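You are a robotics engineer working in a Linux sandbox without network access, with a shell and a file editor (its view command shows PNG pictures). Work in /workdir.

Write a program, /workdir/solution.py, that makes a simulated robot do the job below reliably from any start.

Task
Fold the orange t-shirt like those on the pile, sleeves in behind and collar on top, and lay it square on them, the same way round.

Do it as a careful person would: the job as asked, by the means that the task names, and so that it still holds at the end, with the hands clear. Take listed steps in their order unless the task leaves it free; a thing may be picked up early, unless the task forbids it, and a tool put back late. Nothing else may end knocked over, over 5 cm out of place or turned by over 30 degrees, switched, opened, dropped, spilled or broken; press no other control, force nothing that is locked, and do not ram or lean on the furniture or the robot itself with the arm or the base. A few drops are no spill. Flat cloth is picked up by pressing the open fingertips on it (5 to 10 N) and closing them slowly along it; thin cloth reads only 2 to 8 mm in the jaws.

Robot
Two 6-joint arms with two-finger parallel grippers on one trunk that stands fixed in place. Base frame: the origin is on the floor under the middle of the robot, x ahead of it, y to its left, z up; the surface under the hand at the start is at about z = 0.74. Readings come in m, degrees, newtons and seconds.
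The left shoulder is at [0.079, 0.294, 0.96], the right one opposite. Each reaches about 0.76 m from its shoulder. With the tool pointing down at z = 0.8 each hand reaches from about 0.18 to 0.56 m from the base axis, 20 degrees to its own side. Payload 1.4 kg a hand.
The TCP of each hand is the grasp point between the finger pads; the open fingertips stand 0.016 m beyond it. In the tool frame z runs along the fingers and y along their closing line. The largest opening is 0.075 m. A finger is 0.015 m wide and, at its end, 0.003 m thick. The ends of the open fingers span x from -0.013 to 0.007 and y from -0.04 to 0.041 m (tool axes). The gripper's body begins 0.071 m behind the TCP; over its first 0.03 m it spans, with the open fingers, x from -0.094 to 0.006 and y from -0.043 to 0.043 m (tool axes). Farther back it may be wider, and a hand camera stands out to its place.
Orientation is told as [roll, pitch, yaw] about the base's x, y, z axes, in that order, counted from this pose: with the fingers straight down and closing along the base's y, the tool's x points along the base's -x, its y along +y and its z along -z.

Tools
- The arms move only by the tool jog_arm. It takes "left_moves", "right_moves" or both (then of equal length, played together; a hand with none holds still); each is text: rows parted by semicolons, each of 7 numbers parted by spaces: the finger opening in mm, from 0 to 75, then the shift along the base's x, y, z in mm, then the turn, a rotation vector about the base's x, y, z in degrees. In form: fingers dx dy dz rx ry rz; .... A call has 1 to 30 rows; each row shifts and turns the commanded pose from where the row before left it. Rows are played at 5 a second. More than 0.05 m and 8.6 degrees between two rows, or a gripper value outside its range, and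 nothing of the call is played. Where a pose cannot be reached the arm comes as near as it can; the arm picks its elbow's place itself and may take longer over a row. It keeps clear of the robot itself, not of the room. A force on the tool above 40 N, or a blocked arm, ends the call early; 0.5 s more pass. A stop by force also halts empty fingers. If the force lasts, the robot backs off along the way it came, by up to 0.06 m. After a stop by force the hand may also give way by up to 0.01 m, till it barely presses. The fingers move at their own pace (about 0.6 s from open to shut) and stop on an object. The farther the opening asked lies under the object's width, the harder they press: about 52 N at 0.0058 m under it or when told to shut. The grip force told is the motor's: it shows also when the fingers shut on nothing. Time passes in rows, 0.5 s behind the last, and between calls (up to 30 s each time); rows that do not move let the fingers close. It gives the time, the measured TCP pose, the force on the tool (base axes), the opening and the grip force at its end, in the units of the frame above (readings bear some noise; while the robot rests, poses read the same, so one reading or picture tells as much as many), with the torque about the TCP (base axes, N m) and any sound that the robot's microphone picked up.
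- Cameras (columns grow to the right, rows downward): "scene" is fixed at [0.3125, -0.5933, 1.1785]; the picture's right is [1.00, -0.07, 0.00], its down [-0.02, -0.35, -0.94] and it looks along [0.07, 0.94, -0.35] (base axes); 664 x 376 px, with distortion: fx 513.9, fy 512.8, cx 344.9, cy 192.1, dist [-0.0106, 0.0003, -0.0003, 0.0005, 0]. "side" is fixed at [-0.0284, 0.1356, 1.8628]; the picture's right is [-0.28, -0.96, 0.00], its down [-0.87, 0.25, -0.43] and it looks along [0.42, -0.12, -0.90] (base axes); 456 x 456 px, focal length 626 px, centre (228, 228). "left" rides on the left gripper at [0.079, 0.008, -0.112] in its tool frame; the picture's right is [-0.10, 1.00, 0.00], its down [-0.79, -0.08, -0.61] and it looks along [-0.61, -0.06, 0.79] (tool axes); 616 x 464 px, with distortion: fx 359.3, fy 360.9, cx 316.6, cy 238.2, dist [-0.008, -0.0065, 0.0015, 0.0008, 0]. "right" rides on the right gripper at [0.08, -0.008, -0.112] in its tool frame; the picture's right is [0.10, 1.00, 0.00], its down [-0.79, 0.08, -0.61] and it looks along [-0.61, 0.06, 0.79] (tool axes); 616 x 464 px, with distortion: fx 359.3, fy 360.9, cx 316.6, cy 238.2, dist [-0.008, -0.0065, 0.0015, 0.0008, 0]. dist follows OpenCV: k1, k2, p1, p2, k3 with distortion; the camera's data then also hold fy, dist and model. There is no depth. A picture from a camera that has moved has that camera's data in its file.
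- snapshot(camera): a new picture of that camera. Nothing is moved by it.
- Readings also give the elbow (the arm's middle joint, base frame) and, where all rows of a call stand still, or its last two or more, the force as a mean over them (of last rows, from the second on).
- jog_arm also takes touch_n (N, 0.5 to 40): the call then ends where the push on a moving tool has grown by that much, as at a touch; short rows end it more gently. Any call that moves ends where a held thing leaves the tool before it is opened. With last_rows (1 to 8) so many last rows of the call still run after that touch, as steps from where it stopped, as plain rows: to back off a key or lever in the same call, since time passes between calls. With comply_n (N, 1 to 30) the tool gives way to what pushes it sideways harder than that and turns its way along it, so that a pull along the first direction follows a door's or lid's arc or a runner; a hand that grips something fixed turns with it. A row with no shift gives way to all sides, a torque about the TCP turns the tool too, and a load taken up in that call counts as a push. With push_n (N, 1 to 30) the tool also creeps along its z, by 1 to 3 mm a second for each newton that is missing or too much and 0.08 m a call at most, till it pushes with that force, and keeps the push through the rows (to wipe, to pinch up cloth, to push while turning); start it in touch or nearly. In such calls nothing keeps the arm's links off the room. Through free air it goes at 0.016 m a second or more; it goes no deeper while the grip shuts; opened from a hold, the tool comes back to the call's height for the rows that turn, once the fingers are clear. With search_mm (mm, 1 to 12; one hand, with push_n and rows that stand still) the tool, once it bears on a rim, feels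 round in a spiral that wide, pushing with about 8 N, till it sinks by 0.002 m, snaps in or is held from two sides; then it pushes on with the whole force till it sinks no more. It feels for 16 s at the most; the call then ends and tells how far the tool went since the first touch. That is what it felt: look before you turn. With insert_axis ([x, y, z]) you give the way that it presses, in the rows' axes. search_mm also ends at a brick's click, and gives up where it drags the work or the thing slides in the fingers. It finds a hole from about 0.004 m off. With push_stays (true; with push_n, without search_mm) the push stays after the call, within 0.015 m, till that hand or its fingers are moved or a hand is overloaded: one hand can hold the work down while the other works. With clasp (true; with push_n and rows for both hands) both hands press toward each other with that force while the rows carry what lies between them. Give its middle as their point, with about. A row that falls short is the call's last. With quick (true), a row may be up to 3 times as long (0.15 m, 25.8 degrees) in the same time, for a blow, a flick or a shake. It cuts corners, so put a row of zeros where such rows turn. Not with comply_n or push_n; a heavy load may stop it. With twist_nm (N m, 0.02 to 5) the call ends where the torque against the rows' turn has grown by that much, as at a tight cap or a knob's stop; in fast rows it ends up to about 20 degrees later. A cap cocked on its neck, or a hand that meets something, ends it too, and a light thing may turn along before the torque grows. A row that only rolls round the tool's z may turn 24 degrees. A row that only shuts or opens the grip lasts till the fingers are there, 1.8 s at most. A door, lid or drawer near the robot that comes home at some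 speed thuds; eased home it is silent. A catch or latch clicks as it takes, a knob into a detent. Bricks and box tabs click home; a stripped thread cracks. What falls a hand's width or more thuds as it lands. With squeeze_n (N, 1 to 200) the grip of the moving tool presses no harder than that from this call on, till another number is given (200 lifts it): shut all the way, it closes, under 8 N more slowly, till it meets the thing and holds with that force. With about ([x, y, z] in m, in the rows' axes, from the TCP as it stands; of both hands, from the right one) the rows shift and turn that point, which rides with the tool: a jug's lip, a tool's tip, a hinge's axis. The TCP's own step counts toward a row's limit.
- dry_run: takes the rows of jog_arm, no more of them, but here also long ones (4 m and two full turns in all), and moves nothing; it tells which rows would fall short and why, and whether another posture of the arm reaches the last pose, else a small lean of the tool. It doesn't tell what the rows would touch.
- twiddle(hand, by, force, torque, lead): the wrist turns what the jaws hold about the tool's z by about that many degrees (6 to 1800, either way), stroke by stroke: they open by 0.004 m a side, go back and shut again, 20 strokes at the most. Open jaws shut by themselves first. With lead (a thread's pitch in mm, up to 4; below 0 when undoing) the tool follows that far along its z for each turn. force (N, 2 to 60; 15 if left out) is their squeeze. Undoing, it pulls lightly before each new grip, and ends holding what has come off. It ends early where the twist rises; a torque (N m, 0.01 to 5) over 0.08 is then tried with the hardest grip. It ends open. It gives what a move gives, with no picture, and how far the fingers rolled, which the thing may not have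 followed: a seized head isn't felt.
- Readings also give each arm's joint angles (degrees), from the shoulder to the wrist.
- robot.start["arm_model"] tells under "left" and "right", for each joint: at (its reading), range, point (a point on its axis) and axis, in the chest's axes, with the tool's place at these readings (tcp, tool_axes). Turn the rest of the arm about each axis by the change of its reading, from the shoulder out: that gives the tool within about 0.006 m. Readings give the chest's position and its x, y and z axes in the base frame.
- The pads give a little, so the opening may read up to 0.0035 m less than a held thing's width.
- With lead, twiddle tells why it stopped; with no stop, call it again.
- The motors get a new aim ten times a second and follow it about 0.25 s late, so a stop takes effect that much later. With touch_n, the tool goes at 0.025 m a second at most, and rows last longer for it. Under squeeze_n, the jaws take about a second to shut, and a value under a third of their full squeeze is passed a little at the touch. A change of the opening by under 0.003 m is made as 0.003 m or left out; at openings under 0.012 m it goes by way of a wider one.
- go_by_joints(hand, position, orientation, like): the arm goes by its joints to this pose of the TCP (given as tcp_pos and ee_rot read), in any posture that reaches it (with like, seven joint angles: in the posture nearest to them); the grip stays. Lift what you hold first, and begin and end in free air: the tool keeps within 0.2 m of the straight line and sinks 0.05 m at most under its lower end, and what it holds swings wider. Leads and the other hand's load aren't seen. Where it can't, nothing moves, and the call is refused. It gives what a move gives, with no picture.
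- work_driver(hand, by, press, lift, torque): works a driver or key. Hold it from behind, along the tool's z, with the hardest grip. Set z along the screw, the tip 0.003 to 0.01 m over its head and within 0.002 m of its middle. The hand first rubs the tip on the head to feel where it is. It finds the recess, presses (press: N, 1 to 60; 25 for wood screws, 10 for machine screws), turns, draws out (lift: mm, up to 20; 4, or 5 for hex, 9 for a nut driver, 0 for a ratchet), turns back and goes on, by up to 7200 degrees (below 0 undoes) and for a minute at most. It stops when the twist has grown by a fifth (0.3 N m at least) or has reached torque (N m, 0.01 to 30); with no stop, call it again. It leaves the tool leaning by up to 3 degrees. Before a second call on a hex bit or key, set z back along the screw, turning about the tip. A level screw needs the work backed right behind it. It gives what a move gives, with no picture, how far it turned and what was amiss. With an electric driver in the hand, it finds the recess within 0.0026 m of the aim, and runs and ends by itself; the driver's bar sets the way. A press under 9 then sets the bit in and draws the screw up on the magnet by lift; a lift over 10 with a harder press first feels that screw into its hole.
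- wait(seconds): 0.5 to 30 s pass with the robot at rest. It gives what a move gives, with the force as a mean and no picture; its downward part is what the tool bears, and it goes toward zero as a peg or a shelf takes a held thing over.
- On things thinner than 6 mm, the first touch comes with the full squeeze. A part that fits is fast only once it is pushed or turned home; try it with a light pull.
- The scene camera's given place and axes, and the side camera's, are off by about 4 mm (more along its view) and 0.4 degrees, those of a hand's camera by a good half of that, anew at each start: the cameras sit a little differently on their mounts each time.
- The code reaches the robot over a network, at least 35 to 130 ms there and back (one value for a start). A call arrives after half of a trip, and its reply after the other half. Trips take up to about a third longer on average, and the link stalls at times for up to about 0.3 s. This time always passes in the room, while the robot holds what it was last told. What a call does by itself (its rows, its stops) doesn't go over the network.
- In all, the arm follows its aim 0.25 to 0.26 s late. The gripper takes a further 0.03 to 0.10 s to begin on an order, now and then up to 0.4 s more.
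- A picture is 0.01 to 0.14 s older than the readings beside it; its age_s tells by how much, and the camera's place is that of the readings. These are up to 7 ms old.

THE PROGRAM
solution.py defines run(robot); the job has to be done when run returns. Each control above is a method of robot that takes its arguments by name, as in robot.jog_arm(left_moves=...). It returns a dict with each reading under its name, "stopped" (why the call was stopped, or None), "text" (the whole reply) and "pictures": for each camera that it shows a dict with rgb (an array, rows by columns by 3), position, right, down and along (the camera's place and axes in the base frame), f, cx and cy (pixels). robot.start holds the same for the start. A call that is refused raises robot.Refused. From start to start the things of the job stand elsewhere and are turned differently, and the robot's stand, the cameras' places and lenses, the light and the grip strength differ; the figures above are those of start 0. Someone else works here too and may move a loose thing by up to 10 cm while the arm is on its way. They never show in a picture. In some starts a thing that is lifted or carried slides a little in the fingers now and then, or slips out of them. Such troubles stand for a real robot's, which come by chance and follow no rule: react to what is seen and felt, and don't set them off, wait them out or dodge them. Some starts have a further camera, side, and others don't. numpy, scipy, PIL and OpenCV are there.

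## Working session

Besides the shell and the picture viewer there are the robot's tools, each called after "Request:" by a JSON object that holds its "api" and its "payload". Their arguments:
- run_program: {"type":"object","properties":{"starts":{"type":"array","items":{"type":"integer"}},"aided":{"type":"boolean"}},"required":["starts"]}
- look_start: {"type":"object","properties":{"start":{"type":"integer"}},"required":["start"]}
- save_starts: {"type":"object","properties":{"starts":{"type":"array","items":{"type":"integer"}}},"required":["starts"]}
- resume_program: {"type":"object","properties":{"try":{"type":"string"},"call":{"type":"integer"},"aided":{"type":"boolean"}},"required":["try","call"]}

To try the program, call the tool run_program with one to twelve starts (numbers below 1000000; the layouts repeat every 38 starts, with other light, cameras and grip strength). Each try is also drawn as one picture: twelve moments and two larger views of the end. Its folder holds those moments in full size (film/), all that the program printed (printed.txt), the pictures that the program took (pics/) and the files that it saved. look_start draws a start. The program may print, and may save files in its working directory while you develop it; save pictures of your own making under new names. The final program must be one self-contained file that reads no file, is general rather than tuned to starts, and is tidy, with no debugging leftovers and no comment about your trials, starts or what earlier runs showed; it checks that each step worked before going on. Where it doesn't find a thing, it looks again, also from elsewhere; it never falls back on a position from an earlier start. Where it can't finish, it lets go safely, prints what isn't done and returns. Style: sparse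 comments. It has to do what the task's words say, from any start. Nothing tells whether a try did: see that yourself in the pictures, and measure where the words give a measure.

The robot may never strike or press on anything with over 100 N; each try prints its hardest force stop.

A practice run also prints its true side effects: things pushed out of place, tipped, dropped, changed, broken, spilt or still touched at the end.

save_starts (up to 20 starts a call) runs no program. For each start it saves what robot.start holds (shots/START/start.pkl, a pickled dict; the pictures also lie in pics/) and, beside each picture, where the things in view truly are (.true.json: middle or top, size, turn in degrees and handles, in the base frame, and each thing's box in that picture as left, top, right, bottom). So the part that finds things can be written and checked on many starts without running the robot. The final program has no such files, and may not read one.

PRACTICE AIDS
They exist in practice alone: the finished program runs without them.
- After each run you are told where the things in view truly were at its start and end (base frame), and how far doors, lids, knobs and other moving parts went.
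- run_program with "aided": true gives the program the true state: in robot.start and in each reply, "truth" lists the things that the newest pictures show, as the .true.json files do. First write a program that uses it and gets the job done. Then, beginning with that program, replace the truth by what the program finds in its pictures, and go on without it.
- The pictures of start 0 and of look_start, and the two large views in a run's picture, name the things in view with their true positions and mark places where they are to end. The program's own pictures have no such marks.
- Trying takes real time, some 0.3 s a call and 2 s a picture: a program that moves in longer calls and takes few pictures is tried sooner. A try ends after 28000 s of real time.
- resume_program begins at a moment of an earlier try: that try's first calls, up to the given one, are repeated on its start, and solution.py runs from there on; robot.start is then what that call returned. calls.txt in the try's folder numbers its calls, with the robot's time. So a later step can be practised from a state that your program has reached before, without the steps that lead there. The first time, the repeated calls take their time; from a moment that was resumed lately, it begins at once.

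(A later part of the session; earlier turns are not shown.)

```bash
cd /workdir && cat src/c_arm.py src/d_moves.py
```

```text
class Arm:
    """An arm's readings, the pose that it was last told, and what it can reach."""

    def __init__(self, name, side, start):
        self.name, self.side = name, side
        self.skew, self.doubt = np.zeros(3), 3.0
        model, chest = start['arm_model'][name], np.array(start['chest position'])
        points, axes, roll = model['point'] + chest, np.array(model['tool_axes']).T, np.array(model['axis'][6])
        wrist = points[6] + roll * ((points[5] - points[6]) @ roll)
        tip = model['tcp'] + chest + axes @ FINGERTIPS
        self.base = raised(points[0], 0)
        self.shoulder = np.array([np.linalg.norm(flat(points[1] - points[0])), points[1, 2]])
        self.links = np.linalg.norm([points[3] - points[1], points[4] - points[3], wrist - points[4]], axis=1)
        self.to_wrist = axes.T @ (wrist - tip)
        zero = np.r_[np.array(model['at'])[[1, 3, 4]] - self.joints(tip, axes)[0][:3], 90, 0]
        self.ranges = np.array(model['range'])[[1, 3, 4, 5, 6]] - zero[:, None]
        self.read(start)
        self.aim = Pose(self.tip, self.axes, self.width)

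    def read(self, reading):
        self.axes = Rotation.from_euler('xyz', reading[f'{self.name}_ee_rot'], degrees=True).as_matrix() @ FINGERS_DOWN
        self.tip = reading[f'{self.name}_tcp_pos'] + self.axes @ FINGERTIPS
        self.width = reading[f'{self.name}_width']

    def holds(self):
        return self.width > 0.0012

    def hinges(self):
        across = unit(np.cross(UP, self.tip - self.base))
        return np.array([across, unit(np.cross(across, self.axes[:, 2])), self.axes[:, 2]])

    def radius(self, point):
        return np.linalg.norm(flat(point - self.base), axis=-1)

    def bearing(self, point):
        return heading_of(point - self.base)

    def joints(self, tip, axes):
        """The five outer joints' angles for a pose, and how much the arm could still stretch."""
        wrist, fingers = tip + axes @ self.to_wrist, axes[:, 2]
        outward = unit(flat(wrist - self.base))
        across = np.cross(UP, outward)
        link = unit(fingers - across * (fingers @ across))
        knuckle = wrist - self.links[2] * link
        span = np.array([(knuckle - self.base) @ outward, knuckle[2]]) - self.shoulder
        upper, fore, length = *self.links[:2], np.linalg.norm(span)
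        lift = np.arctan2(*span) - np.arccos(np.clip((upper**2 + length**2 - fore**2) / (2 * upper * length), -1, 1))
        elbow = np.arccos(np.clip((length**2 - upper**2 - fore**2) / (2 * upper * fore), -1, 1))
        pitch = np.arctan2(link @ outward, link[2]) % (2 * np.pi) - lift - elbow
        level = np.cross(np.cross(link, across), fingers)
        level *= np.sign(level @ across)
        roll = np.arctan2(np.cross(level, axes[:, 1]) @ fingers, level @ axes[:, 1])
        return np.degrees([lift, elbow, pitch, np.arcsin(fingers @ across), roll]), upper + fore - length

    def reaches(self, tip, axes):
        angles, stretch = self.joints(tip, axes)
        free = np.abs(angles - self.ranges.mean(1)) < np.ptp(self.ranges, axis=1) / 2 - 4
        return stretch > 0.017 and free.all() and max(tip[2] - TABLE, 0) + axes[2] @ CAMERA > 0.028

    def pose(self, tip, axes, opening, about=None):
        """A pose within reach: leaned outward (about an axis, if that will do), and drawn nearer if need be."""
        outward = toward(self.bearing(tip))
        level = np.cross(outward, UP)
        for short in np.arange(0, 0.2, 0.004):
            for axis in ([] if about is None or short else [about * np.copysign(1, about @ level)]) + [level]:
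                for angle in np.arange(0, 56, 1.5):
                    pose = Pose(tip - short * outward, turn(axis, angle) @ axes, opening)
                    if self.reaches(pose.tip, pose.axes):
                        if short: note('SHORT', self.name, tip, short)  #dev
                        return pose
        note('UNREACHABLE', self.name, tip)  #dev
        return Pose(tip, axes, opening)

    def sink(self, point, force):
        """How far under the table the fingertips have to be sent to press with a force."""
        return np.clip(0.02 * force * self.radius(point) ** 2, 0.006, 0.022)

    def row(self, pose):
        shift = pose.tip - self.aim.tip - (pose.axes - self.aim.axes) @ FINGERTIPS
        swing = Rotation.from_matrix(pose.axes @ self.aim.axes.T).as_rotvec(degrees=True)
        self.aim = pose
        return ' '.join(f'{value:.3f}' for value in [np.clip(pose.opening * 1000, 0, 75), *shift * 1000, *swing])


def between(first, second, share):
    return Pose(first.tip + (second.tip - first.tip) * share, blend(first.axes, second.axes, share),
                first.opening + (second.opening - first.opening) * share)


def rows_between(first, second, step):
    angle = np.degrees(Rotation.from_matrix(second.axes @ first.axes.T).magnitude())
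    return max(1, int(np.ceil(max(np.linalg.norm(second.tip - first.tip) / step, angle / 8))))


class Rig:
    """Both arms and the cameras."""

    def __init__(self, robot):
        self.robot = robot
        self.arms = self.right, self.left = Arm('right', -1, robot.start), Arm('left', 1, robot.start)
        self.fixed_cameras = [name for name in robot.start['pictures'] if name not in ('left', 'right')]

    def play(self, paths, step=0.045):
        """Lead arms through lists of poses, in step. False if the robot stopped short."""
        rows = {arm: [arm.aim] for arm in paths}
        for poses in zip(*paths.values()):
            count = max(rows_between(rows[arm][-1], pose, step) for arm, pose in zip(paths, poses))
            for arm, pose in zip(paths, poses):
                rows[arm] += [between(rows[arm][-1], pose, share) for share in shares(count)]
        for first in range(1, max(map(len, rows.values())), 30):
            reply = self.robot.jog_arm(**{f'{arm.name}_moves': '; '.join(map(arm.row, rows[arm][first:first + 30]))
                                          for arm in paths})
            for arm in self.arms:
                arm.read(reply)
            trace(self, paths, reply)  #dev
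            if reply['stopped'] or any('out of reach' in key for key in reply):
                for arm in paths:
                    arm.aim = Pose(arm.tip, arm.axes, arm.aim.opening)
                return False
        return True

    def go(self, poses, step=0.045):
        return self.play({arm: [pose, pose] for arm, pose in poses.items()}, step)

    def travel(self, poses, height=0.09):
        """Go to poses through free air, at a height at least, and never turning the wrist the long way."""
        paths = {}
        for arm, pose in poses.items():
            start, end = (p._replace(tip=raised(p.tip, max(p.tip[2] - TABLE, height))) for p in (arm.aim, pose))
            middle = between(start, end, 0.5)
            if rows_between(start, end, 1) > 12:
                middle = middle._replace(axes=upright(arm.bearing(middle.tip)))
            start, middle, end = (arm.pose(*p) for p in (start, middle, end))
            paths[arm] = [start, middle, end, pose]
        if not (self.play(paths) or self.go(poses)):
            raise Trouble('an arm could not get where it had to go')

    def settle(self, tips, tolerance=0.002):
        """Work the fingertips to their places, in x and y, against the joints' friction."""
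        for gain in (1, 0.8, 0.6, 0.5):
            errors = {arm: flat(tip - arm.tip) for arm, tip in tips.items()}
            poses = {arm: [arm.aim._replace(tip=arm.aim.tip + gain * error)] for arm, error in errors.items()
                     if np.linalg.norm(error) > tolerance}
            if not poses or not self.play(poses, 0.012):
                break

    def look(self, arm):
        reply = self.robot.snapshot(camera=arm.name)
        keep(arm, reply)  #dev
        return View(reply['pictures'][arm.name], arm)

    def look_round(self):
        return [View(self.robot.snapshot(camera=name)['pictures'][name]) for name in self.fixed_cameras]

    def park(self, *arms):
        self.travel({arm: arm.pose(np.array([0.32, arm.side * 0.36, TABLE + 0.19]), upright(-arm.side * 30), 0)
                     for arm in arms})

    def survey(self, middle):
        """Both hands' views of the table round a point, from its left and its right."""
        self.travel({arm: arm.pose(raised(middle, 0.19) + arm.side * np.array([0.05, 0.22, 0]), upright(-arm.side * 82), 0)
                     for arm in self.arms})
        return [self.look(arm) for arm in self.arms]

    def overlook(self, point, heading, height):
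        """The right hand's view from above a point."""
        self.travel({self.right: self.right.pose(raised(point, height), upright(heading), 0.075)}, 0.12)
        return self.look(self.right)


def across(arm, point, out):
    """Upright tool axes that close along a direction, with the wrist turned least."""
    bearing = arm.bearing(point)
    return upright(bearing + wrapped(heading_of(out) + 90 - bearing, 180))


def pinch(rig, arm, edge, out, grip, axes=None, inset=np.zeros(3)):
    """Pinch up the cloth at a corner: one finger lands beside it and stays, the other draws the cloth to it.

    Gives the point held, or None if the corner isn't there or can't be got hold of.
    A corner that lies on the pile has no outline to look for.
    """
    axes = across(arm, edge, out) if axes is None else axes
    sought = unit(out - unit(inset)) if inset.any() else out
    level = edge[2] - TABLE
    for tilt, deeper in ((0, 0), (-4, 0.003), (3, 0.006)):
        span = grip.depth + deeper + grip.gap
        to_middle = inset + out * (grip.gap - span / 2)
        sink, spare = arm.sink(edge + to_middle, 7), 0.006 * toward(arm.bearing(edge))

        def hover():
            low = arm.pose(edge + to_middle + spare - sink * UP, pointed(axes, -out, grip.tilt + tilt), 0, out)
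            tip, leaned, _ = arm.pose(raised(low.tip, level + 0.05), low.axes, 0, out)
            return Pose(tip - spare, leaned, span / np.linalg.norm(flat(leaned[:, 1])))

        rig.travel({arm: hover()}, level + 0.05)
        if level < 0.01:
            seen = rig.look(arm).corner(edge, sought, grip.thickness)
            note('corner', arm.name, edge, seen)  #dev
            if seen is None:
                return None
            edge = seen
        middle, leaned, opening = hover()
        rise = abs(leaned[2, 1]) * opening / 2
        rig.go({arm: Pose(raised(middle, level + grip.thickness + 0.007 + rise), leaned, opening)}, 0.02)
        rig.settle({arm: middle})
        pressed = raised(arm.aim.tip, level - sink)
        rig.go({arm: Pose(pressed + UP * rise, leaned, opening)}, 0.005)
        peek(rig, arm)  #dev
        closing = np.r_[np.arange(opening - 0.004, 0.011, -0.004) / opening, 0, 0, 0, 0]
        rig.play({arm: [Pose(pressed - out * span / 2 * (1 - share) + UP * rise * share, leaned, opening * share)
                        for share in closing]})
        if arm.holds():
            held = raised(middle - out * span / 2, level)
            rig.play({arm: [Pose(held, leaned, 0)]})
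            return held
        note('MISS')  #dev
        rig.play({arm: [arm.aim._replace(opening=opening), Pose(raised(pressed, level + 0.02), leaned, opening)]})
    return None


def let_go(rig, *arms):
    rig.play({arm: [arm.aim._replace(opening=0.024)] * 3 for arm in arms})
    rig.go({arm: arm.pose(arm.aim.tip + UP * 0.06, arm.aim.axes, 0.024) for arm in arms}, 0.02)


def progress(arm, path):
    return np.argmin([np.linalg.norm(pose.tip - arm.tip) for pose in path])


def carry(rig, paths):
    """Carry pinched cloth. If that fails, a hand that still holds it lays it back, and False is given."""
    if rig.play({arm: path + path[-1:] for arm, path in paths.items()}) and all(arm.holds() for arm in paths):
        return True
    note('SLIP')  #dev
    for arm, path in paths.items():
        if arm.holds():
            rig.play({arm: path[progress(arm, path)::-1]})
    let_go(rig, *paths)
    return False


def arc(start, end, rise, count):
    """Points that take cloth over its fold, from the table to a height over their end."""
    apex = 0.38 * np.linalg.norm(end - start)
    return [(share, start + (end - start) * share + UP * (apex * bow(share) + rise * share)) for share in shares(count)]


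def drag(rig, shirt, goal):
    """Slide the flat shirt under both hands' open fingers, unless it has been moved meanwhile.

    The hands press far apart along the shirt, so that little cloth is pushed ahead of them.
    """
    far_side = np.sign(shirt.at(0.32, 0)[1] + goal.origin[1])
    spots = {arm: (0.31 if arm.side == far_side else 0.11, arm.side * 0.08) for arm in rig.arms}

    def pose(arm, share, height=None):
        spin = (goal.yaw - shirt.yaw) * share
        frame = Frame(shirt.at(0.2, 0) * (1 - share) + goal.at(0.2, 0) * share, shirt.yaw + spin)
        tip = frame.at(*(np.subtract(spots[arm], [0.2, 0]) * (1 + 0.03 * share)))
        axes = upright(np.clip(arm.bearing(shirt.at(*spots[arm])), -25, 25) + spin)
        return arm.pose(raised(tip, -arm.sink(tip, 7) if height is None else height), axes, 0.07, axes[:, 1])

    rig.travel({arm: pose(arm, 0, 0.06) for arm in rig.arms})
    seen, quality = match([rig.look(arm) for arm in rig.arms], SHIRT, shirt)
    note('hover', quality, seen.gap(shirt))  #dev
    if quality < 0.6 or seen.gap(shirt)[0] > 0.03:
        return
    rig.go({arm: pose(arm, 0, 0.018) for arm in rig.arms}, 0.03)
    rig.play({arm: [pose(arm, 0)] for arm in rig.arms}, 0.005)
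    ends = {arm: arm.tip + pose(arm, 1).tip - arm.aim.tip for arm in rig.arms}
    rig.play({arm: [pose(arm, share) for share in (*shares(4), 1)] for arm in rig.arms}, 0.012)
    rig.settle(ends, 0.006)
    rig.play({arm: [pose(arm, 1, 0.06)] for arm in rig.arms}, 0.02)


def shove(rig, arm, start, goal, spin=0):
    """Slide folded cloth under one hand's open fingers, and spin it on the way."""
    def pose(share, height=None):
        tip = start + (goal - start) * share
        axes = upright(arm.bearing(goal) + spin * (share - 0.5))
        return arm.pose(raised(tip, -arm.sink(tip, 6) if height is None else height), axes, 0.075, axes[:, 1])

    count = int(max(np.linalg.norm(goal - start) / 0.012, abs(spin) / 5)) + 1
    rig.travel({arm: pose(0, 0.08)})
    rig.go({arm: pose(0, 0.035)}, 0.03)
    rig.play({arm: [pose(0)]}, 0.005)
    rig.play({arm: [pose(share) for share in (*shares(count), 1)]})
    rig.play({arm: [pose(1, 0.08)]}, 0.02)
```

```bash
cd /workdir && cat src/a_geom.py src/b_vis.py; cat build.py; ls src; cat src/dev.py 2>/dev/null || cat dev.py
```

```text
"""Fold the t-shirt like those on the pile and lay it on them.

The shirt lies back up. Its sides are folded in, its shoulders are brought over to the hem,
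and the packet is turned round on the table and towed onto the pile by one corner.
Lengths are in m and angles in degrees; u runs from hem to collar and v to the left of it.
"""
from collections import namedtuple

import cv2
import numpy as np
from scipy.optimize import least_squares
from scipy.spatial.transform import Rotation

TABLE = 0.74
UP = np.array([0.0, 0.0, 1.0])
FINGERS_DOWN = np.diag([-1.0, 1.0, -1.0])
FINGERTIPS = np.array([-0.003, 0.0, 0.016])
CAMERA = np.array([0.082, 0.0, -0.128])

Pose = namedtuple('Pose', 'tip axes opening')
Shape = namedtuple('Shape', 'outline heights')
Grip = namedtuple('Grip', 'depth gap tilt thickness')


class Trouble(Exception):
    """A step that could not be done."""


def mirrored(half):
    half = np.array(half)
    return np.vstack([half, half[-2::-1] * [1, -1]])


SHIRT = Shape(mirrored([(0, 0), (0, 0.1665), (0.265, 0.168), (0.25, 0.203), (0.34, 0.26), (0.38, 0.195),
                        (0.405, 0.142), (0.44, 0.067), (0.453, 0.053), (0.44, 0.03), (0.435, 0)]), [0.003])
PILE = Shape(mirrored([(-0.113, 0), (-0.111, 0.074), (-0.098, 0.087), (0.074, 0.091), (0.088, 0.081),
                       (0.106, 0.05), (0.093, 0.03), (0.09, 0)]), [0.01, 0.032])
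PILE_TOP = 0.042
HALF_WIDTH = 0.086
TRAIL = 0.18
TOW_HEIGHT = 0.14
LEAD = np.array([-0.091, -0.079])
EDGE_GRIP = Grip(0.022, 0.006, 5, 0.005)
SHOULDER_GRIP = Grip(0.026, 0.006, 5, 0.018)
PACKET_GRIP = Grip(0.028, 0.008, 15, 0.022)


def unit(vector):
    return vector / np.linalg.norm(vector)


def turn(axis, angle):
    return Rotation.from_rotvec(unit(axis) * angle, degrees=True).as_matrix()


def toward(heading):
    return turn(UP, heading)[:, 0]


def heading_of(vector):
    return np.degrees(np.arctan2(vector[1], vector[0]))


def wrapped(angle, period=360):
    return (angle + period / 2) % period - period / 2


def flat(vector):
    return vector * [1, 1, 0]


def raised(point, height):
    return np.r_[point[:2], TABLE + height]


def upright(yaw):
    return turn(UP, yaw) @ FINGERS_DOWN


def pointed(axes, direction, angle):
    """The tool's axes with the fingertips swung toward a level direction."""
    return turn(np.cross(direction, UP), angle) @ axes


def blend(first, second, share):
    step = Rotation.from_matrix(second @ first.T).as_rotvec()
    return Rotation.from_rotvec(step * share).as_matrix() @ first


def shares(count):
    return np.arange(1, count + 1) / count


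def bow(share):
    """Height profile, from 0 over 1 to 0, along which cloth is carried over its fold."""
    return (1.03 - np.hypot(2 * share - 1, 0.25)) / 0.78


def outside(points, outline):
    """Signed distance of points from a polyline that has the inside on its right."""
    start, run = outline[:-1], np.diff(outline, axis=0)
    offset = points[:, None] - start
    offset -= np.clip((offset * run).sum(2) / (run * run).sum(1), 0, 1)[..., None] * run
    distance = np.linalg.norm(offset, axis=2)
    left = run[:, 0] * offset[..., 1] - run[:, 1] * offset[..., 0]
    nearest = (distance - 1e-4 * np.abs(left) / np.linalg.norm(run, axis=1)).argmin(1)
    rows = np.arange(len(points))
    return distance[rows, nearest] * np.sign(left[rows, nearest])


class Frame:
    """A place and a direction on the table."""

    def __init__(self, origin, yaw):
        self.origin, self.yaw = raised(origin, 0), yaw
        self.u, self.v = toward(yaw), toward(yaw + 90)

    def at(self, u, v, height=0.0):
        return self.origin + np.multiply.outer(u, self.u) + np.multiply.outer(v, self.v) + height * UP

    def local(self, points):
        return (points - self.origin) @ np.c_[self.u, self.v]

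    def gap(self, other):
        return np.linalg.norm(self.origin - other.origin), abs(wrapped(self.yaw - other.yaw))


class View:
    """A picture, sorted into orange cloth, bare ground and dark parts that may hide cloth."""

    def __init__(self, picture, arm=None):
        self.arm, self.rgb = arm, picture['rgb']
        self.place = np.array(picture['position'])
        self.axes = np.array([picture['right'], picture['down'], picture['along']])
        self.lens = np.array([[picture['f'], 0, picture['cx']], [0, picture.get('fy', picture['f']), picture['cy']],
                              [0, 0, 1]], float)
        self.distortion = np.array(picture.get('dist', np.zeros(5)), float)
        self.pivot, self.hinges = (arm.tip, arm.hinges()) if arm else (self.place, np.eye(3))

        red, green, blue = cv2.split(cv2.GaussianBlur(self.rgb, (0, 0), 0.8).astype(float))
        orange = (red - blue > 0.4 * (red + 10)) & (red > 1.25 * green) & (red > 45)
        self.cloth = cv2.morphologyEx(orange.astype(np.uint8), cv2.MORPH_OPEN, np.ones((3, 3)))
        dark = (red < 0.45 * np.percentile(red, 80)) & ~orange
        dark = cv2.dilate(cv2.morphologyEx(dark.astype(np.uint8), cv2.MORPH_OPEN, np.ones((5, 5))), np.ones((11, 11)))
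        dark[:3] = dark[-3:] = dark[:, :3] = dark[:, -3:] = 1
        self.label = np.where(self.cloth, 1, np.where(dark, 0, -1)).astype(np.float32)
        contours = cv2.findContours(self.cloth, cv2.RETR_EXTERNAL, cv2.CHAIN_APPROX_NONE)[0]
        rim = np.vstack([np.zeros((1, 2), int)] + [contour[::5, 0] for contour in contours if len(contour) > 60])
        self.rim = self.rays(rim[dark[rim[:, 1], rim[:, 0]] == 0])

    def rays(self, pixels):
        if not len(pixels):
            return np.zeros((0, 3))
        plane = cv2.undistortPoints(pixels.astype(float)[:, None], self.lens, self.distortion)[:, 0]
        return np.c_[plane, np.ones(len(plane))]

    def camera(self, skew=None):
        """Place and axes of the camera, with the arm's skew taken as a turn about its fingertips."""
        if skew is None:
            skew = self.arm.skew if self.arm else np.zeros(3)
        swing = Rotation.from_rotvec(skew @ self.hinges, degrees=True).as_matrix()
        return self.pivot + swing @ (self.place - self.pivot), self.axes @ swing.T

    def ground(self, rays, height, skew=None, shift=0):
        place, axes = self.camera(skew)
        place, rays = place + shift, rays @ axes
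        return place + rays * ((TABLE + height - place[2]) / np.minimum(rays[:, 2], -0.01))[:, None]

    def sample(self, image, points):
        """The image's values where the points of a grid appear, 0 outside the picture."""
        place, axes = self.camera()
        x, y, depth = np.moveaxis((points - place) @ axes.T, -1, 0)
        x, y = x / np.maximum(depth, 1e-3), y / np.maximum(depth, 1e-3)
        k1, k2, p1, p2, k3 = self.distortion
        r2 = np.minimum(x * x + y * y, 2)
        radial = 1 + r2 * (k1 + r2 * (k2 + r2 * k3))
        column = self.lens[0, 0] * (x * radial + 2 * p1 * x * y + p2 * (r2 + 2 * x * x)) + self.lens[0, 2]
        row = self.lens[1, 1] * (y * radial + 2 * p2 * x * y + p1 * (r2 + 2 * y * y)) + self.lens[1, 2]
        column[(depth < 0.02) | (r2 >= 2)] = -9
        return cv2.remap(image, column.astype(np.float32), row.astype(np.float32), cv2.INTER_LINEAR)

    def corner(self, guess, direction, thickness):
        """The cloth's outermost point in a direction, near a guess; None where no such point shows."""
        radius, grid = 0.05, np.arange(-0.05, 0.05, 0.001)
        points = Frame(guess, 0).at(*np.meshgrid(grid, grid), thickness / 2)
        cloth = points[(self.sample(self.label, points) > 0.5) & (np.hypot(*np.meshgrid(grid, grid)) < radius)]
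        if len(cloth) < 150:
            return None
        found = outermost(cloth, direction)
        if (found - guess) @ direction > radius - 0.015:
            return None
        # The corner's height is unknown, so the guess decides where on the line of sight it lies.
        sight = found - self.camera()[0]
        sight = flat(sight) / sight[2]
        return raised(found + sight * np.clip((guess - found) @ sight / (sight @ sight), -thickness / 2, thickness / 2), 0)


def search(views, shape, guess, distance, angle, avoid=None):
    """The rough frame of a shape near a guess, or None."""
    cell, size = 0.01, int((distance + 0.55) / 0.01)
    grid = np.arange(-size, size + 1) * cell
    points = Frame(guess.origin, 0).at(*np.meshgrid(grid, grid, indexing='ij'), shape.heights[-1])
    seen = np.clip(sum(view.sample(view.label, points) for view in views), -1, 1)
    if avoid is not None:
        frame, other = avoid
        seen[outside(frame.local(points.reshape(-1, 3)), other.outline).reshape(seen.shape) < 0.02] = -0.3
    best = (0.3, None)
    for yaw in guess.yaw + np.arange(-angle, angle + 1, 3):
        inside = np.zeros((111, 111), np.uint8)
        corners = Frame(np.zeros(3), yaw).at(*shape.outline.T)[:, 1::-1] / cell + 55
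        cv2.fillPoly(inside, [np.round(corners).astype(np.int32)], 1)
        weight = 2.0 * inside - cv2.dilate(inside, np.ones((7, 7)))
        score = cv2.matchTemplate(seen, weight.astype(np.float32), cv2.TM_CCORR) / np.abs(weight).sum()
        row, column = np.unravel_index(score.argmax(), score.shape)
        if score.max() > best[0]:
            best = (score.max(), Frame(points[row + 55, column + 55], yaw))
    return best[1]


def match(views, shape, guess, calibrate=False):
    """Fit a shape's outline to the cloth's rim. Gives its frame and the share of the rim near it that fits."""
    arms = list(dict.fromkeys(view.arm for view in views))
    doubt = np.r_[0.3, 0.3, 60, np.repeat([3 if calibrate else arm.doubt for arm in arms], 3),
                  [0.005, 0.005, 0.003] * len(views)]

    def unpack(x):
        x = (x * doubt).reshape(-1, 3)
        frame = Frame(guess.origin + x[0], guess.yaw + x[0, 2])
        return frame, {arm: arm.skew + x[1 + n] for n, arm in enumerate(arms)}, x[1 + len(arms):]

    def misfits(x, rims):
        frame, skews, shifts = unpack(x)
        return [np.min([outside(frame.local(view.ground(rim, height, skews[view.arm], shift)), shape.outline)
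                        for height in shape.heights], axis=0) for view, rim, shift in zip(views, rims, shifts)]

    x, rims = np.zeros(len(doubt)), [view.rim for view in views]
    for gate in (0.045, 0.02, 0.008):
        near = [rim[np.abs(misfit) < gate] for rim, misfit in zip(rims, misfits(x, rims))]
        x = least_squares(lambda x: np.r_[np.arcsinh(np.concatenate(misfits(x, near)) / (gate / 4)) * 0.6, x],
                          x, max_nfev=12).x
    frame, skews, _ = unpack(x)
    misfit = np.abs(np.concatenate(misfits(x, rims)))
    quality = (misfit < 0.004).sum() / max((misfit < 0.025).sum(), 60)
    if calibrate and quality > 0.8:
        for arm in arms:
            arm.skew, arm.doubt = skews[arm], 1.0
    return frame, quality


def silhouette(views, frame, height, pile):
    """The cloth round a frame's origin as points in u and v; each hand's picture rules on its own side."""
    cell = 0.002
    u, v = np.meshgrid(np.arange(-0.32, 0.32, cell), np.arange(-0.32, 0.32, cell), indexing='ij')
    points = frame.at(u, v, height)
    right, left = (view.sample(view.label, points) for view in views)
    own, other = np.where(points[..., 1] < frame.origin[1], [right, left], [left, right])
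    cloth, ground = own > 0, (own < 0) | ((own == 0) & (other < 0))
    to_cloth, to_ground = (cv2.distanceTransform((~part).astype(np.uint8), cv2.DIST_L2, 3) for part in (cloth, ground))
    mask = (to_cloth < np.minimum(to_ground, 0.06 / cell)).astype(np.uint8)
    rim = frame.local(pile.at(*(PILE.outline * 1.15).T))
    cv2.fillPoly(mask, [np.round((rim[:, ::-1] + 0.32) / cell).astype(np.int32)], 0)
    mask = cv2.morphologyEx(mask, cv2.MORPH_OPEN, np.ones((3, 3)))
    count, patches = cv2.connectedComponents(mask)
    central = np.bincount(patches[np.hypot(u, v) < 0.16], minlength=count + 1)[1:]
    if central.max() * cell ** 2 < 0.01:
        return None
    patch = (patches == central.argmax() + 1).astype(np.uint8)
    cv2.drawContours(patch, cv2.findContours(patch, cv2.RETR_EXTERNAL, cv2.CHAIN_APPROX_NONE)[0], -1, 1, -1)
    return frame.at(u[patch > 0], v[patch > 0])


def box(points, yaw):
    """The frame at the middle of the smallest rectangle round the points, and its length and width."""
    def limits(angle):
        return np.percentile(Frame(np.zeros(3), angle).local(points), [1.5, 98.5], axis=0)

    yaw = min(yaw + np.arange(-40, 40.1, 0.5), key=lambda angle: np.ptp(limits(angle), axis=0).prod())
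    return Frame(Frame(np.zeros(3), yaw).at(*limits(yaw).mean(0)), yaw), np.ptp(limits(yaw), axis=0) / 0.97


def outermost(points, direction):
    reach = points @ direction
    found = points[reach > reach.max() - 0.003].mean(0)
    return found + direction * (reach.max() - found @ direction)


def table_edge(views, hem):
    """The x of the table's near edge: the first long, straight drop in brightness before the hem."""
    xs, ys = np.arange(hem, 0.12, -0.002), np.arange(-0.28, 0.29, 0.01)
    steps = np.zeros(len(xs) - 6)
    for view in views:
        shade = np.log(cv2.GaussianBlur(view.rgb, (0, 0), 1).astype(np.float32) + 8)
        for slope in np.arange(-0.042, 0.043, 0.014):
            points = Frame(np.zeros(3), 0).at(xs[:, None] + slope * ys, ys + 0 * xs[:, None])
            label, level = view.sample(view.label, points), view.sample(shade, points)
            usable = (label[:-6] < -0.9) & (label[6:] < 0.1) & (level[6:].min(2) > 2)
            change = (level[1:-5] - level[5:-1]).mean(2)
            for row in np.flatnonzero(usable.sum(1) >= 15):
                steps[row] = max(steps[row], np.percentile(change[row, usable[row]], 25))
    found = np.flatnonzero(steps > 0.06)
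    return max(xs[found[0] + 5], hem - 0.075) if len(found) else hem - 0.02


import sys,glob,re
src=''.join(open(f).read() for f in sorted(glob.glob('src/*.py')))
a=dict(x.split('=',1) for x in sys.argv[1:] if '=' in x)
if 'final' in sys.argv:
    src=''.join(l for l in src.splitlines(True) if not l.rstrip().endswith('#dev')).rstrip()+'\n'
else:
    res=None
    if 'resume' in a:
        d,st=a['resume'].split(':'); res=[s for s in map(eval,open(glob.glob(f'runs/{d}')[0]+'/state.txt')) if s['stage']==int(st)][0]; print('resume call',res['call'])
    src+=[l for l in open('base.py') if l.startswith('MODEL')][0]+f"\nRESUME={res}\nUNTIL={a.get('until',4)}\n"+open('dev.py').read()+a.get('extra','').replace(';;','\n')+'\n'
open('solution.py','w').write(src); compile(src,'solution.py','exec')
a_geom.py
b_vis.py
c_arm.py
d_moves.py
e_job.py


import pickle, traceback
KEPT, LAST = [], {}
def fmt(x):
    if isinstance(x, Frame): return f'<{x.origin[0]:.3f} {x.origin[1]:.3f} {x.yaw:.1f}>'
    if isinstance(x, (list, tuple, np.ndarray)): return '[' + ' '.join(fmt(v) for v in x) + ']'
    if isinstance(x, (float, np.floating)): return f'{x:.3f}'
    return str(x)
def note(*a):
    with open('log.txt', 'a') as f: print('#', *map(fmt, a), file=f)
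def trace(rig, paths, r):
    with open('log.txt', 'a') as f:
        import sys
        who = [sys._getframe(i).f_code.co_name for i in (2, 3)]
        for arm in paths:
            print(LAST['n'], r['time_s'], *who, arm.name[0], fmt(arm.aim.tip), 'err', ((arm.tip - arm.aim.tip) * 1000).round().astype(int), np.round(r[arm.name + '_ee_rot']).astype(int), 'F', np.round(r[arm.name + '_contact_force']).astype(int), 'w', arm.width, file=f)
        bad = [k + str(v) for k, v in r.items() if 'out of reach' in k]
        if bad or r['stopped']: print('# STOP', bad, r['stopped'], file=f)
def keep(arm, r):
    KEPT.append(dict(n=LAST['n'], name=arm.name, tip=arm.tip, axes=arm.axes, skew=arm.skew, truth=r.get('truth')))
    for t in r.get('truth') or []:
        if 'own_corners' in t: LAST['shirt'] = t
    p = [t for t in r.get('truth') or [] if 'size' in t and 'own_corners' not in t]
    if p: LAST['pile'] = max(p, key=lambda t: t['centre'][2])
def peek(rig, arm): rig.look(arm)
def error(f, what):
    t = LAST.get('pile' if what == 'pile' else 'shirt')
    if not t: return ''
    if what == 'pile': T = Frame(np.array(t['centre']), t['yaw'] + 90)
    else:
        c = np.array(t['own_corners']); o = (c[0] + c[1]) / 2
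        T = Frame(o, heading_of(t['neck'] - o)) if what == 'shirt' else Frame(np.array(t['centre']), heading_of(np.array(t['neck']) - t['centre']))
    return 'err ' + str(np.r_[T.local(f.origin) * 1000, wrapped(f.yaw - T.yaw)].round(1))
def staged(job, steps):
    if RESUME:
        for k, v in RESUME['job'].items():
            setattr(job, k, Frame(np.array(v[1]), v[2]) if isinstance(v, list) and v[0] == 'F' else Shape(np.array(v[1]), v[2]) if isinstance(v, list) else v)
        for arm, s in zip(job.rig.arms, RESUME['skew']): arm.skew, arm.doubt = np.array(s), 1.0
    def wrap(i, f):
        def g():
            f()
            st = {k: ['F', v.origin.round(4).tolist(), float(v.yaw)] if isinstance(v, Frame) else ['S', v.outline.round(4).tolist(), v.heights] if isinstance(v, Shape) else None if v is None else float(v) for k, v in vars(job).items() if k != 'rig'}
            with open('state.txt', 'a') as o: print(dict(stage=i + 1, call=LAST['n'], job=st, skew=[a.skew.round(2).tolist() for a in job.rig.arms]), file=o)
            note('STAGE', i + 1, 'call', LAST['n'], {k: v for k, v in LAST.get('shirt', {}).items() if k != 'name'})
        return g
    return [(wrap(i, f), n) for i, (f, n) in enumerate(steps)][RESUME['stage'] if RESUME else 0:UNTIL]
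def inspect(job):
    if UNTIL < 4 or not job.pile: return
    rig, p = job.rig, job.pile
    rig.overlook(p.at(-0.07, 0), p.yaw, 0.21)
    for s in (-1, 1):
        rig.travel({rig.right: rig.right.pose(p.at(-0.04, s * 0.11, 0.17), upright(np.clip(p.yaw - s * 65, rig.right.bearing(p.origin) - 75, rig.right.bearing(p.origin) + 75)), 0.075)}, 0.14); rig.look(rig.right)
    note('END', LAST.get('shirt'), LAST.get('pile'))
class Counted:
    def __init__(s, r):
        s.r, s.Refused, s.start = r, r.Refused, dict(r.start)
        s.start.setdefault('arm_model', MODEL); s.start.setdefault('pictures', {})
        if RESUME: s.start['pictures'] = dict(scene=0)
        LAST['n'] = RESUME['call'] if RESUME else 0
    def __getattr__(s, k):
        def call(**kw):
            LAST['n'] += 1; return getattr(s.r, k)(**kw)
        return call
main = run
def run(robot):
    try: main(Counted(robot))
    except Exception as e:
        note(traceback.format_exc()); print('ERR', repr(e)[:200])
    pickle.dump(KEPT, open('kept.pkl', 'wb'))
```

Request:
{"api": "run_program", "payload": {"starts": [37,13,1,6,2,3,4,5,10,12,15,16], "aided": true}}

```text
start 37: the program ran to its end; ended at 268 s after 160 calls; force stops 0; side effects: none; picture: runs/039_start37/film.png
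truly, at the start (base frame, m): orange t-shirt middle [0.55, 0.126, 0.742], its own corners (two of the hem, then the upper outer ends) [[0.345, -0.072, 0.742], [0.297, 0.257, 0.742], [0.627, 0.392, 0.743], [0.7, -0.107, 0.743]], the middle of its top edge [0.751, 0.155, 0.742], 100% lying open; folded orange t-shirt middle [0.452, -0.298, 0.771], turned -99.0 degrees; folded orange t-shirt middle [0.462, -0.302, 0.75], turned -101.0 degrees
truly, at the end (base frame, m): orange t-shirt middle [0.447, -0.284, 0.792], its own corners (two of the hem, then the upper outer ends) [[0.537, -0.266, 0.79], [0.538, -0.315, 0.791], [0.475, -0.264, 0.79], [0.465, -0.302, 0.791]], the middle of its top edge [0.554, -0.315, 0.786], 30% lying open; folded orange t-shirt middle [0.452, -0.299, 0.771], turned -99.0 degrees; folded orange t-shirt middle [0.462, -0.302, 0.75], turned -101.0 degrees

start 13: the program ran to its end; ended at 112 s after 73 calls; force stops 0; side effects: none; picture: runs/039_start13/film.png
truly, at the start (base frame, m): orange t-shirt middle [0.474, 0.11, 0.742], its own corners (two of the hem, then the upper outer ends) [[0.248, -0.064, 0.742], [0.237, 0.269, 0.742], [0.581, 0.366, 0.743], [0.597, -0.138, 0.743]], the middle of its top edge [0.677, 0.117, 0.742], 100% lying open; folded orange t-shirt middle [0.47, -0.344, 0.771], turned -79.0 degrees; folded orange t-shirt middle [0.481, -0.332, 0.75], turned -82.0 degrees
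truly, at the end (base frame, m): orange t-shirt middle [0.455, 0.048, 0.744], its own corners (two of the hem, then the upper outer ends) [[0.241, 0.022, 0.757], [0.23, 0.197, 0.742], [0.576, 0.291, 0.742], [0.526, -0.195, 0.741]], the middle of its top edge [0.656, 0.037, 0.742], 91% lying open; folded orange t-shirt middle [0.47, -0.344, 0.771], turned -79.0 degrees; folded orange t-shirt middle [0.481, -0.332, 0.75], turned -82.0 degrees
Stopped, because the right side could not be folded in. Not done: folding the sleeves in, folding the shirt in half, laying it on the pile

start 1: the program ran to its end; ended at 249 s after 148 calls; force stops 0; side effects: none; picture: runs/039_start1/film.png
truly, at the start (base frame, m): orange t-shirt middle [0.514, 0.113, 0.742], its own corners (two of the hem, then the upper outer ends) [[0.315, -0.091, 0.742], [0.257, 0.237, 0.742], [0.584, 0.382, 0.743], [0.671, -0.116, 0.743]], the middle of its top edge [0.714, 0.148, 0.742], 100% lying open; folded orange t-shirt middle [0.421, -0.3, 0.771], turned -105.0 degrees; folded orange t-shirt middle [0.431, -0.3, 0.75], turned -108.0 degrees
truly, at the end (base frame, m): orange t-shirt middle [0.416, -0.297, 0.795], its own corners (two of the hem, then the upper outer ends) [[0.515, -0.291, 0.79], [0.504, -0.325, 0.79], [0.421, -0.324, 0.791], [0.409, -0.309, 0.799]], the middle of its top edge [0.494, -0.353, 0.792], 27% lying open; folded orange t-shirt middle [0.421, -0.3, 0.771], turned -105.0 degrees; folded orange t-shirt middle [0.431, -0.3, 0.75], turned -108.0 degrees

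start 6: the program ran to its end; ended at 246 s after 151 calls; force stops 0; side effects: none; picture: runs/039_start6/film.png
truly, at the start (base frame, m): orange t-shirt middle [0.546, -0.097, 0.742], its own corners (two of the hem, then the upper outer ends) [[0.371, -0.323, 0.742], [0.277, -0.003, 0.742], [0.584, 0.177, 0.743], [0.728, -0.307, 0.743]], the middle of its top edge [0.74, -0.04, 0.742], 100% lying open; folded orange t-shirt middle [0.511, -0.57, 0.771], turned -114.0 degrees; folded orange t-shirt middle [0.52, -0.565, 0.75], turned -116.0 degrees
truly, at the end (base frame, m): orange t-shirt middle [0.513, -0.55, 0.793], its own corners (two of the hem, then the upper outer ends) [[0.622, -0.562, 0.791], [0.604, -0.59, 0.791], [0.551, -0.505, 0.793], [0.54, -0.592, 0.796]], the middle of its top edge [0.609, -0.579, 0.795], 28% lying open; folded orange t-shirt middle [0.511, -0.57, 0.771], turned -114.0 degrees; folded orange t-shirt middle [0.52, -0.565, 0.75], turned -116.0 degrees

start 2: the program ran to its end; ended at 232 s after 146 calls; force stops 1, the hardest at 40 N; side effects: none; picture: runs/039_start2/film.png
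truly, at the start (base frame, m): orange t-shirt middle [0.523, -0.023, 0.742], its own corners (two of the hem, then the upper outer ends) [[0.297, -0.196, 0.742], [0.287, 0.137, 0.742], [0.63, 0.233, 0.743], [0.645, -0.272, 0.743]], the middle of its top edge [0.726, -0.017, 0.742], 100% lying open; folded orange t-shirt middle [0.468, -0.493, 0.771], turned -95.0 degrees; folded orange t-shirt middle [0.478, -0.494, 0.75], turned -98.0 degrees
truly, at the end (base frame, m): orange t-shirt middle [0.458, -0.481, 0.793], its own corners (two of the hem, then the upper outer ends) [[0.565, -0.462, 0.79], [0.57, -0.498, 0.793], [0.49, -0.421, 0.791], [0.471, -0.518, 0.796]], the middle of its top edge [0.554, -0.489, 0.79], 28% lying open; folded orange t-shirt middle [0.468, -0.493, 0.771], turned -95.0 degrees; folded orange t-shirt middle [0.478, -0.494, 0.75], turned -98.0 degrees

start 3: the program ran to its end; ended at 234 s after 145 calls; force stops 0; side effects: none; picture: runs/039_start3/film.png
truly, at the start (base frame, m): orange t-shirt middle [0.431, -0.034, 0.742], its own corners (two of the hem, then the upper outer ends) [[0.189, -0.185, 0.742], [0.211, 0.147, 0.742], [0.563, 0.21, 0.743], [0.528, -0.294, 0.743]], the middle of its top edge [0.633, -0.048, 0.742], 100% lying open; folded orange t-shirt middle [0.403, -0.506, 0.771], turned -88.0 degrees; folded orange t-shirt middle [0.413, -0.502, 0.75], turned -91.0 degrees
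truly, at the end (base frame, m): orange t-shirt middle [0.39, -0.493, 0.794], its own corners (two of the hem, then the upper outer ends) [[0.486, -0.454, 0.791], [0.486, -0.496, 0.791], [0.401, -0.454, 0.797], [0.431, -0.522, 0.795]], the middle of its top edge [0.492, -0.467, 0.79], 27% lying open; folded orange t-shirt middle [0.402, -0.507, 0.771], turned -88.0 degrees; folded orange t-shirt middle [0.413, -0.502, 0.75], turned -91.0 degrees

start 4: the program ran to its end; ended at 224 s after 143 calls; force stops 0; side effects: none; picture: runs/039_start4/film.png
truly, at the start (base frame, m): orange t-shirt middle [0.538, -0.002, 0.742], its own corners (two of the hem, then the upper outer ends) [[0.315, -0.179, 0.742], [0.299, 0.154, 0.742], [0.641, 0.256, 0.743], [0.665, -0.248, 0.743]], the middle of its top edge [0.741, 0.008, 0.742], 100% lying open; folded orange t-shirt middle [0.452, -0.438, 0.771], turned -91.0 degrees; folded orange t-shirt middle [0.462, -0.436, 0.75], turned -93.0 degrees
truly, at the end (base frame, m): orange t-shirt middle [0.453, -0.418, 0.791], its own corners (two of the hem, then the upper outer ends) [[0.515, -0.42, 0.789], [0.51, -0.466, 0.79], [0.505, -0.364, 0.792], [0.502, -0.449, 0.793]], the middle of its top edge [0.576, -0.392, 0.773], 31% lying open; folded orange t-shirt middle [0.452, -0.438, 0.771], turned -91.0 degrees; folded orange t-shirt middle [0.462, -0.436, 0.75], turned -93.0 degrees

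start 5: the program ran to its end; ended at 246 s after 156 calls; force stops 0; side effects: none; picture: runs/039_start5/film.png
truly, at the start (base frame, m): orange t-shirt middle [0.481, -0.034, 0.742], its own corners (two of the hem, then the upper outer ends) [[0.234, -0.175, 0.742], [0.268, 0.156, 0.742], [0.621, 0.206, 0.743], [0.569, -0.296, 0.743]], the middle of its top edge [0.683, -0.054, 0.742], 100% lying open; folded orange t-shirt middle [0.47, -0.453, 0.771], turned -89.0 degrees; folded orange t-shirt middle [0.48, -0.449, 0.75], turned -92.0 degrees
truly, at the end (base frame, m): orange t-shirt middle [0.478, -0.42, 0.795], its own corners (two of the hem, then the upper outer ends) [[0.591, -0.402, 0.792], [0.571, -0.419, 0.79], [0.477, -0.373, 0.791], [0.503, -0.463, 0.795]], the middle of its top edge [0.573, -0.388, 0.793], 27% lying open; folded orange t-shirt middle [0.478, -0.438, 0.771], turned -96.0 degrees; folded orange t-shirt middle [0.482, -0.446, 0.75], turned -94.0 degrees
Stopped, because the folded shirt slipped from the hand. Not done: laying it on the pile

start 10: the program ran to its end; ended at 234 s after 145 calls; force stops 0; side effects: none; picture: runs/039_start10/film.png
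truly, at the start (base frame, m): orange t-shirt middle [0.503, -0.06, 0.742], its own corners (two of the hem, then the upper outer ends) [[0.246, -0.184, 0.742], [0.304, 0.144, 0.742], [0.66, 0.169, 0.743], [0.572, -0.329, 0.743]], the middle of its top edge [0.703, -0.095, 0.742], 100% lying open
truly, at the end (base frame, m): orange t-shirt middle [0.48, -0.495, 0.794], its own corners (two of the hem, then the upper outer ends) [[0.559, -0.437, 0.794], [0.567, -0.461, 0.791], [0.473, -0.443, 0.791], [0.518, -0.503, 0.797]], the middle of its top edge [0.568, -0.433, 0.795], 28% lying open; folded orange t-shirt middle [0.492, -0.498, 0.771], turned -66.0 degrees; folded orange t-shirt middle [0.499, -0.492, 0.75], turned -68.0 degrees

start 12: the program ran to its end; ended at 245 s after 150 calls; force stops 0; side effects: none; picture: runs/039_start12/film.png
truly, at the start (base frame, m): orange t-shirt middle [0.483, -0.022, 0.742], its own corners (two of the hem, then the upper outer ends) [[0.258, -0.197, 0.742], [0.245, 0.135, 0.742], [0.588, 0.235, 0.743], [0.606, -0.269, 0.741]], the middle of its top edge [0.686, -0.014, 0.742], 100% lying open; folded orange t-shirt middle [0.491, -0.496, 0.771], turned -88.0 degrees; folded orange t-shirt middle [0.501, -0.49, 0.75], turned -90.0 degrees
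truly, at the end (base frame, m): orange t-shirt middle [0.481, -0.489, 0.794], its own corners (two of the hem, then the upper outer ends) [[0.587, -0.473, 0.796], [0.577, -0.5, 0.792], [0.485, -0.425, 0.791], [0.522, -0.524, 0.795]], the middle of its top edge [0.58, -0.461, 0.8], 27% lying open; folded orange t-shirt middle [0.491, -0.496, 0.771], turned -88.0 degrees; folded orange t-shirt middle [0.501, -0.49, 0.75], turned -90.0 degrees

start 15: the program ran to its end; ended at 55 s after 49 calls; force stops 0; side effects: none; picture: runs/039_start15/film.png
truly, at the start (base frame, m): orange t-shirt middle [0.436, 0.065, 0.742], its own corners (two of the hem, then the upper outer ends) [[0.224, -0.126, 0.742], [0.188, 0.206, 0.742], [0.523, 0.328, 0.743], [0.577, -0.174, 0.743]], the middle of its top edge [0.638, 0.086, 0.742], 100% lying open; folded orange t-shirt middle [0.377, -0.415, 0.771], turned -111.0 degrees; folded orange t-shirt middle [0.387, -0.412, 0.75], turned -114.0 degrees
truly, at the end (base frame, m): orange t-shirt middle [0.464, 0.005, 0.744], its own corners (two of the hem, then the upper outer ends) [[0.229, -0.157, 0.742], [0.26, 0.175, 0.742], [0.572, 0.242, 0.742], [0.582, -0.228, 0.741]], the middle of its top edge [0.647, 0.027, 0.742], 96% lying open; folded orange t-shirt middle [0.377, -0.415, 0.771], turned -111.0 degrees; folded orange t-shirt middle [0.387, -0.412, 0.75], turned -114.0 degrees
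Stopped, because the shirt was not found lying flat. Not done: bringing the shirt within reach, folding the sleeves in, folding the shirt in half, laying it on the pile

start 16: the program ran to its end; ended at 100 s after 92 calls; force stops 0; side effects: none; picture: runs/039_start16/film.png
truly, at the start (base frame, m): orange t-shirt middle [0.466, 0.088, 0.742], its own corners (two of the hem, then the upper outer ends) [[0.206, -0.03, 0.742], [0.271, 0.297, 0.742], [0.628, 0.313, 0.743], [0.529, -0.182, 0.743]], the middle of its top edge [0.665, 0.048, 0.742], 100% lying open; folded orange t-shirt middle [0.415, -0.417, 0.771], turned -88.0 degrees; folded orange t-shirt middle [0.425, -0.412, 0.75], turned -90.0 degrees
truly, at the end (base frame, m): orange t-shirt middle [0.462, 0.01, 0.743], its own corners (two of the hem, then the upper outer ends) [[0.243, -0.162, 0.742], [0.251, 0.168, 0.742], [0.583, 0.255, 0.742], [0.541, -0.228, 0.741]], the middle of its top edge [0.652, 0.009, 0.742], 95% lying open; folded orange t-shirt middle [0.415, -0.417, 0.771], turned -88.0 degrees; folded orange t-shirt middle [0.425, -0.412, 0.75], turned -90.0 degrees
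Stopped, because the shirt was not found lying flat. Not done: bringing the shirt within reach, folding the sleeves in, folding the shirt in half, laying it on the pile
```

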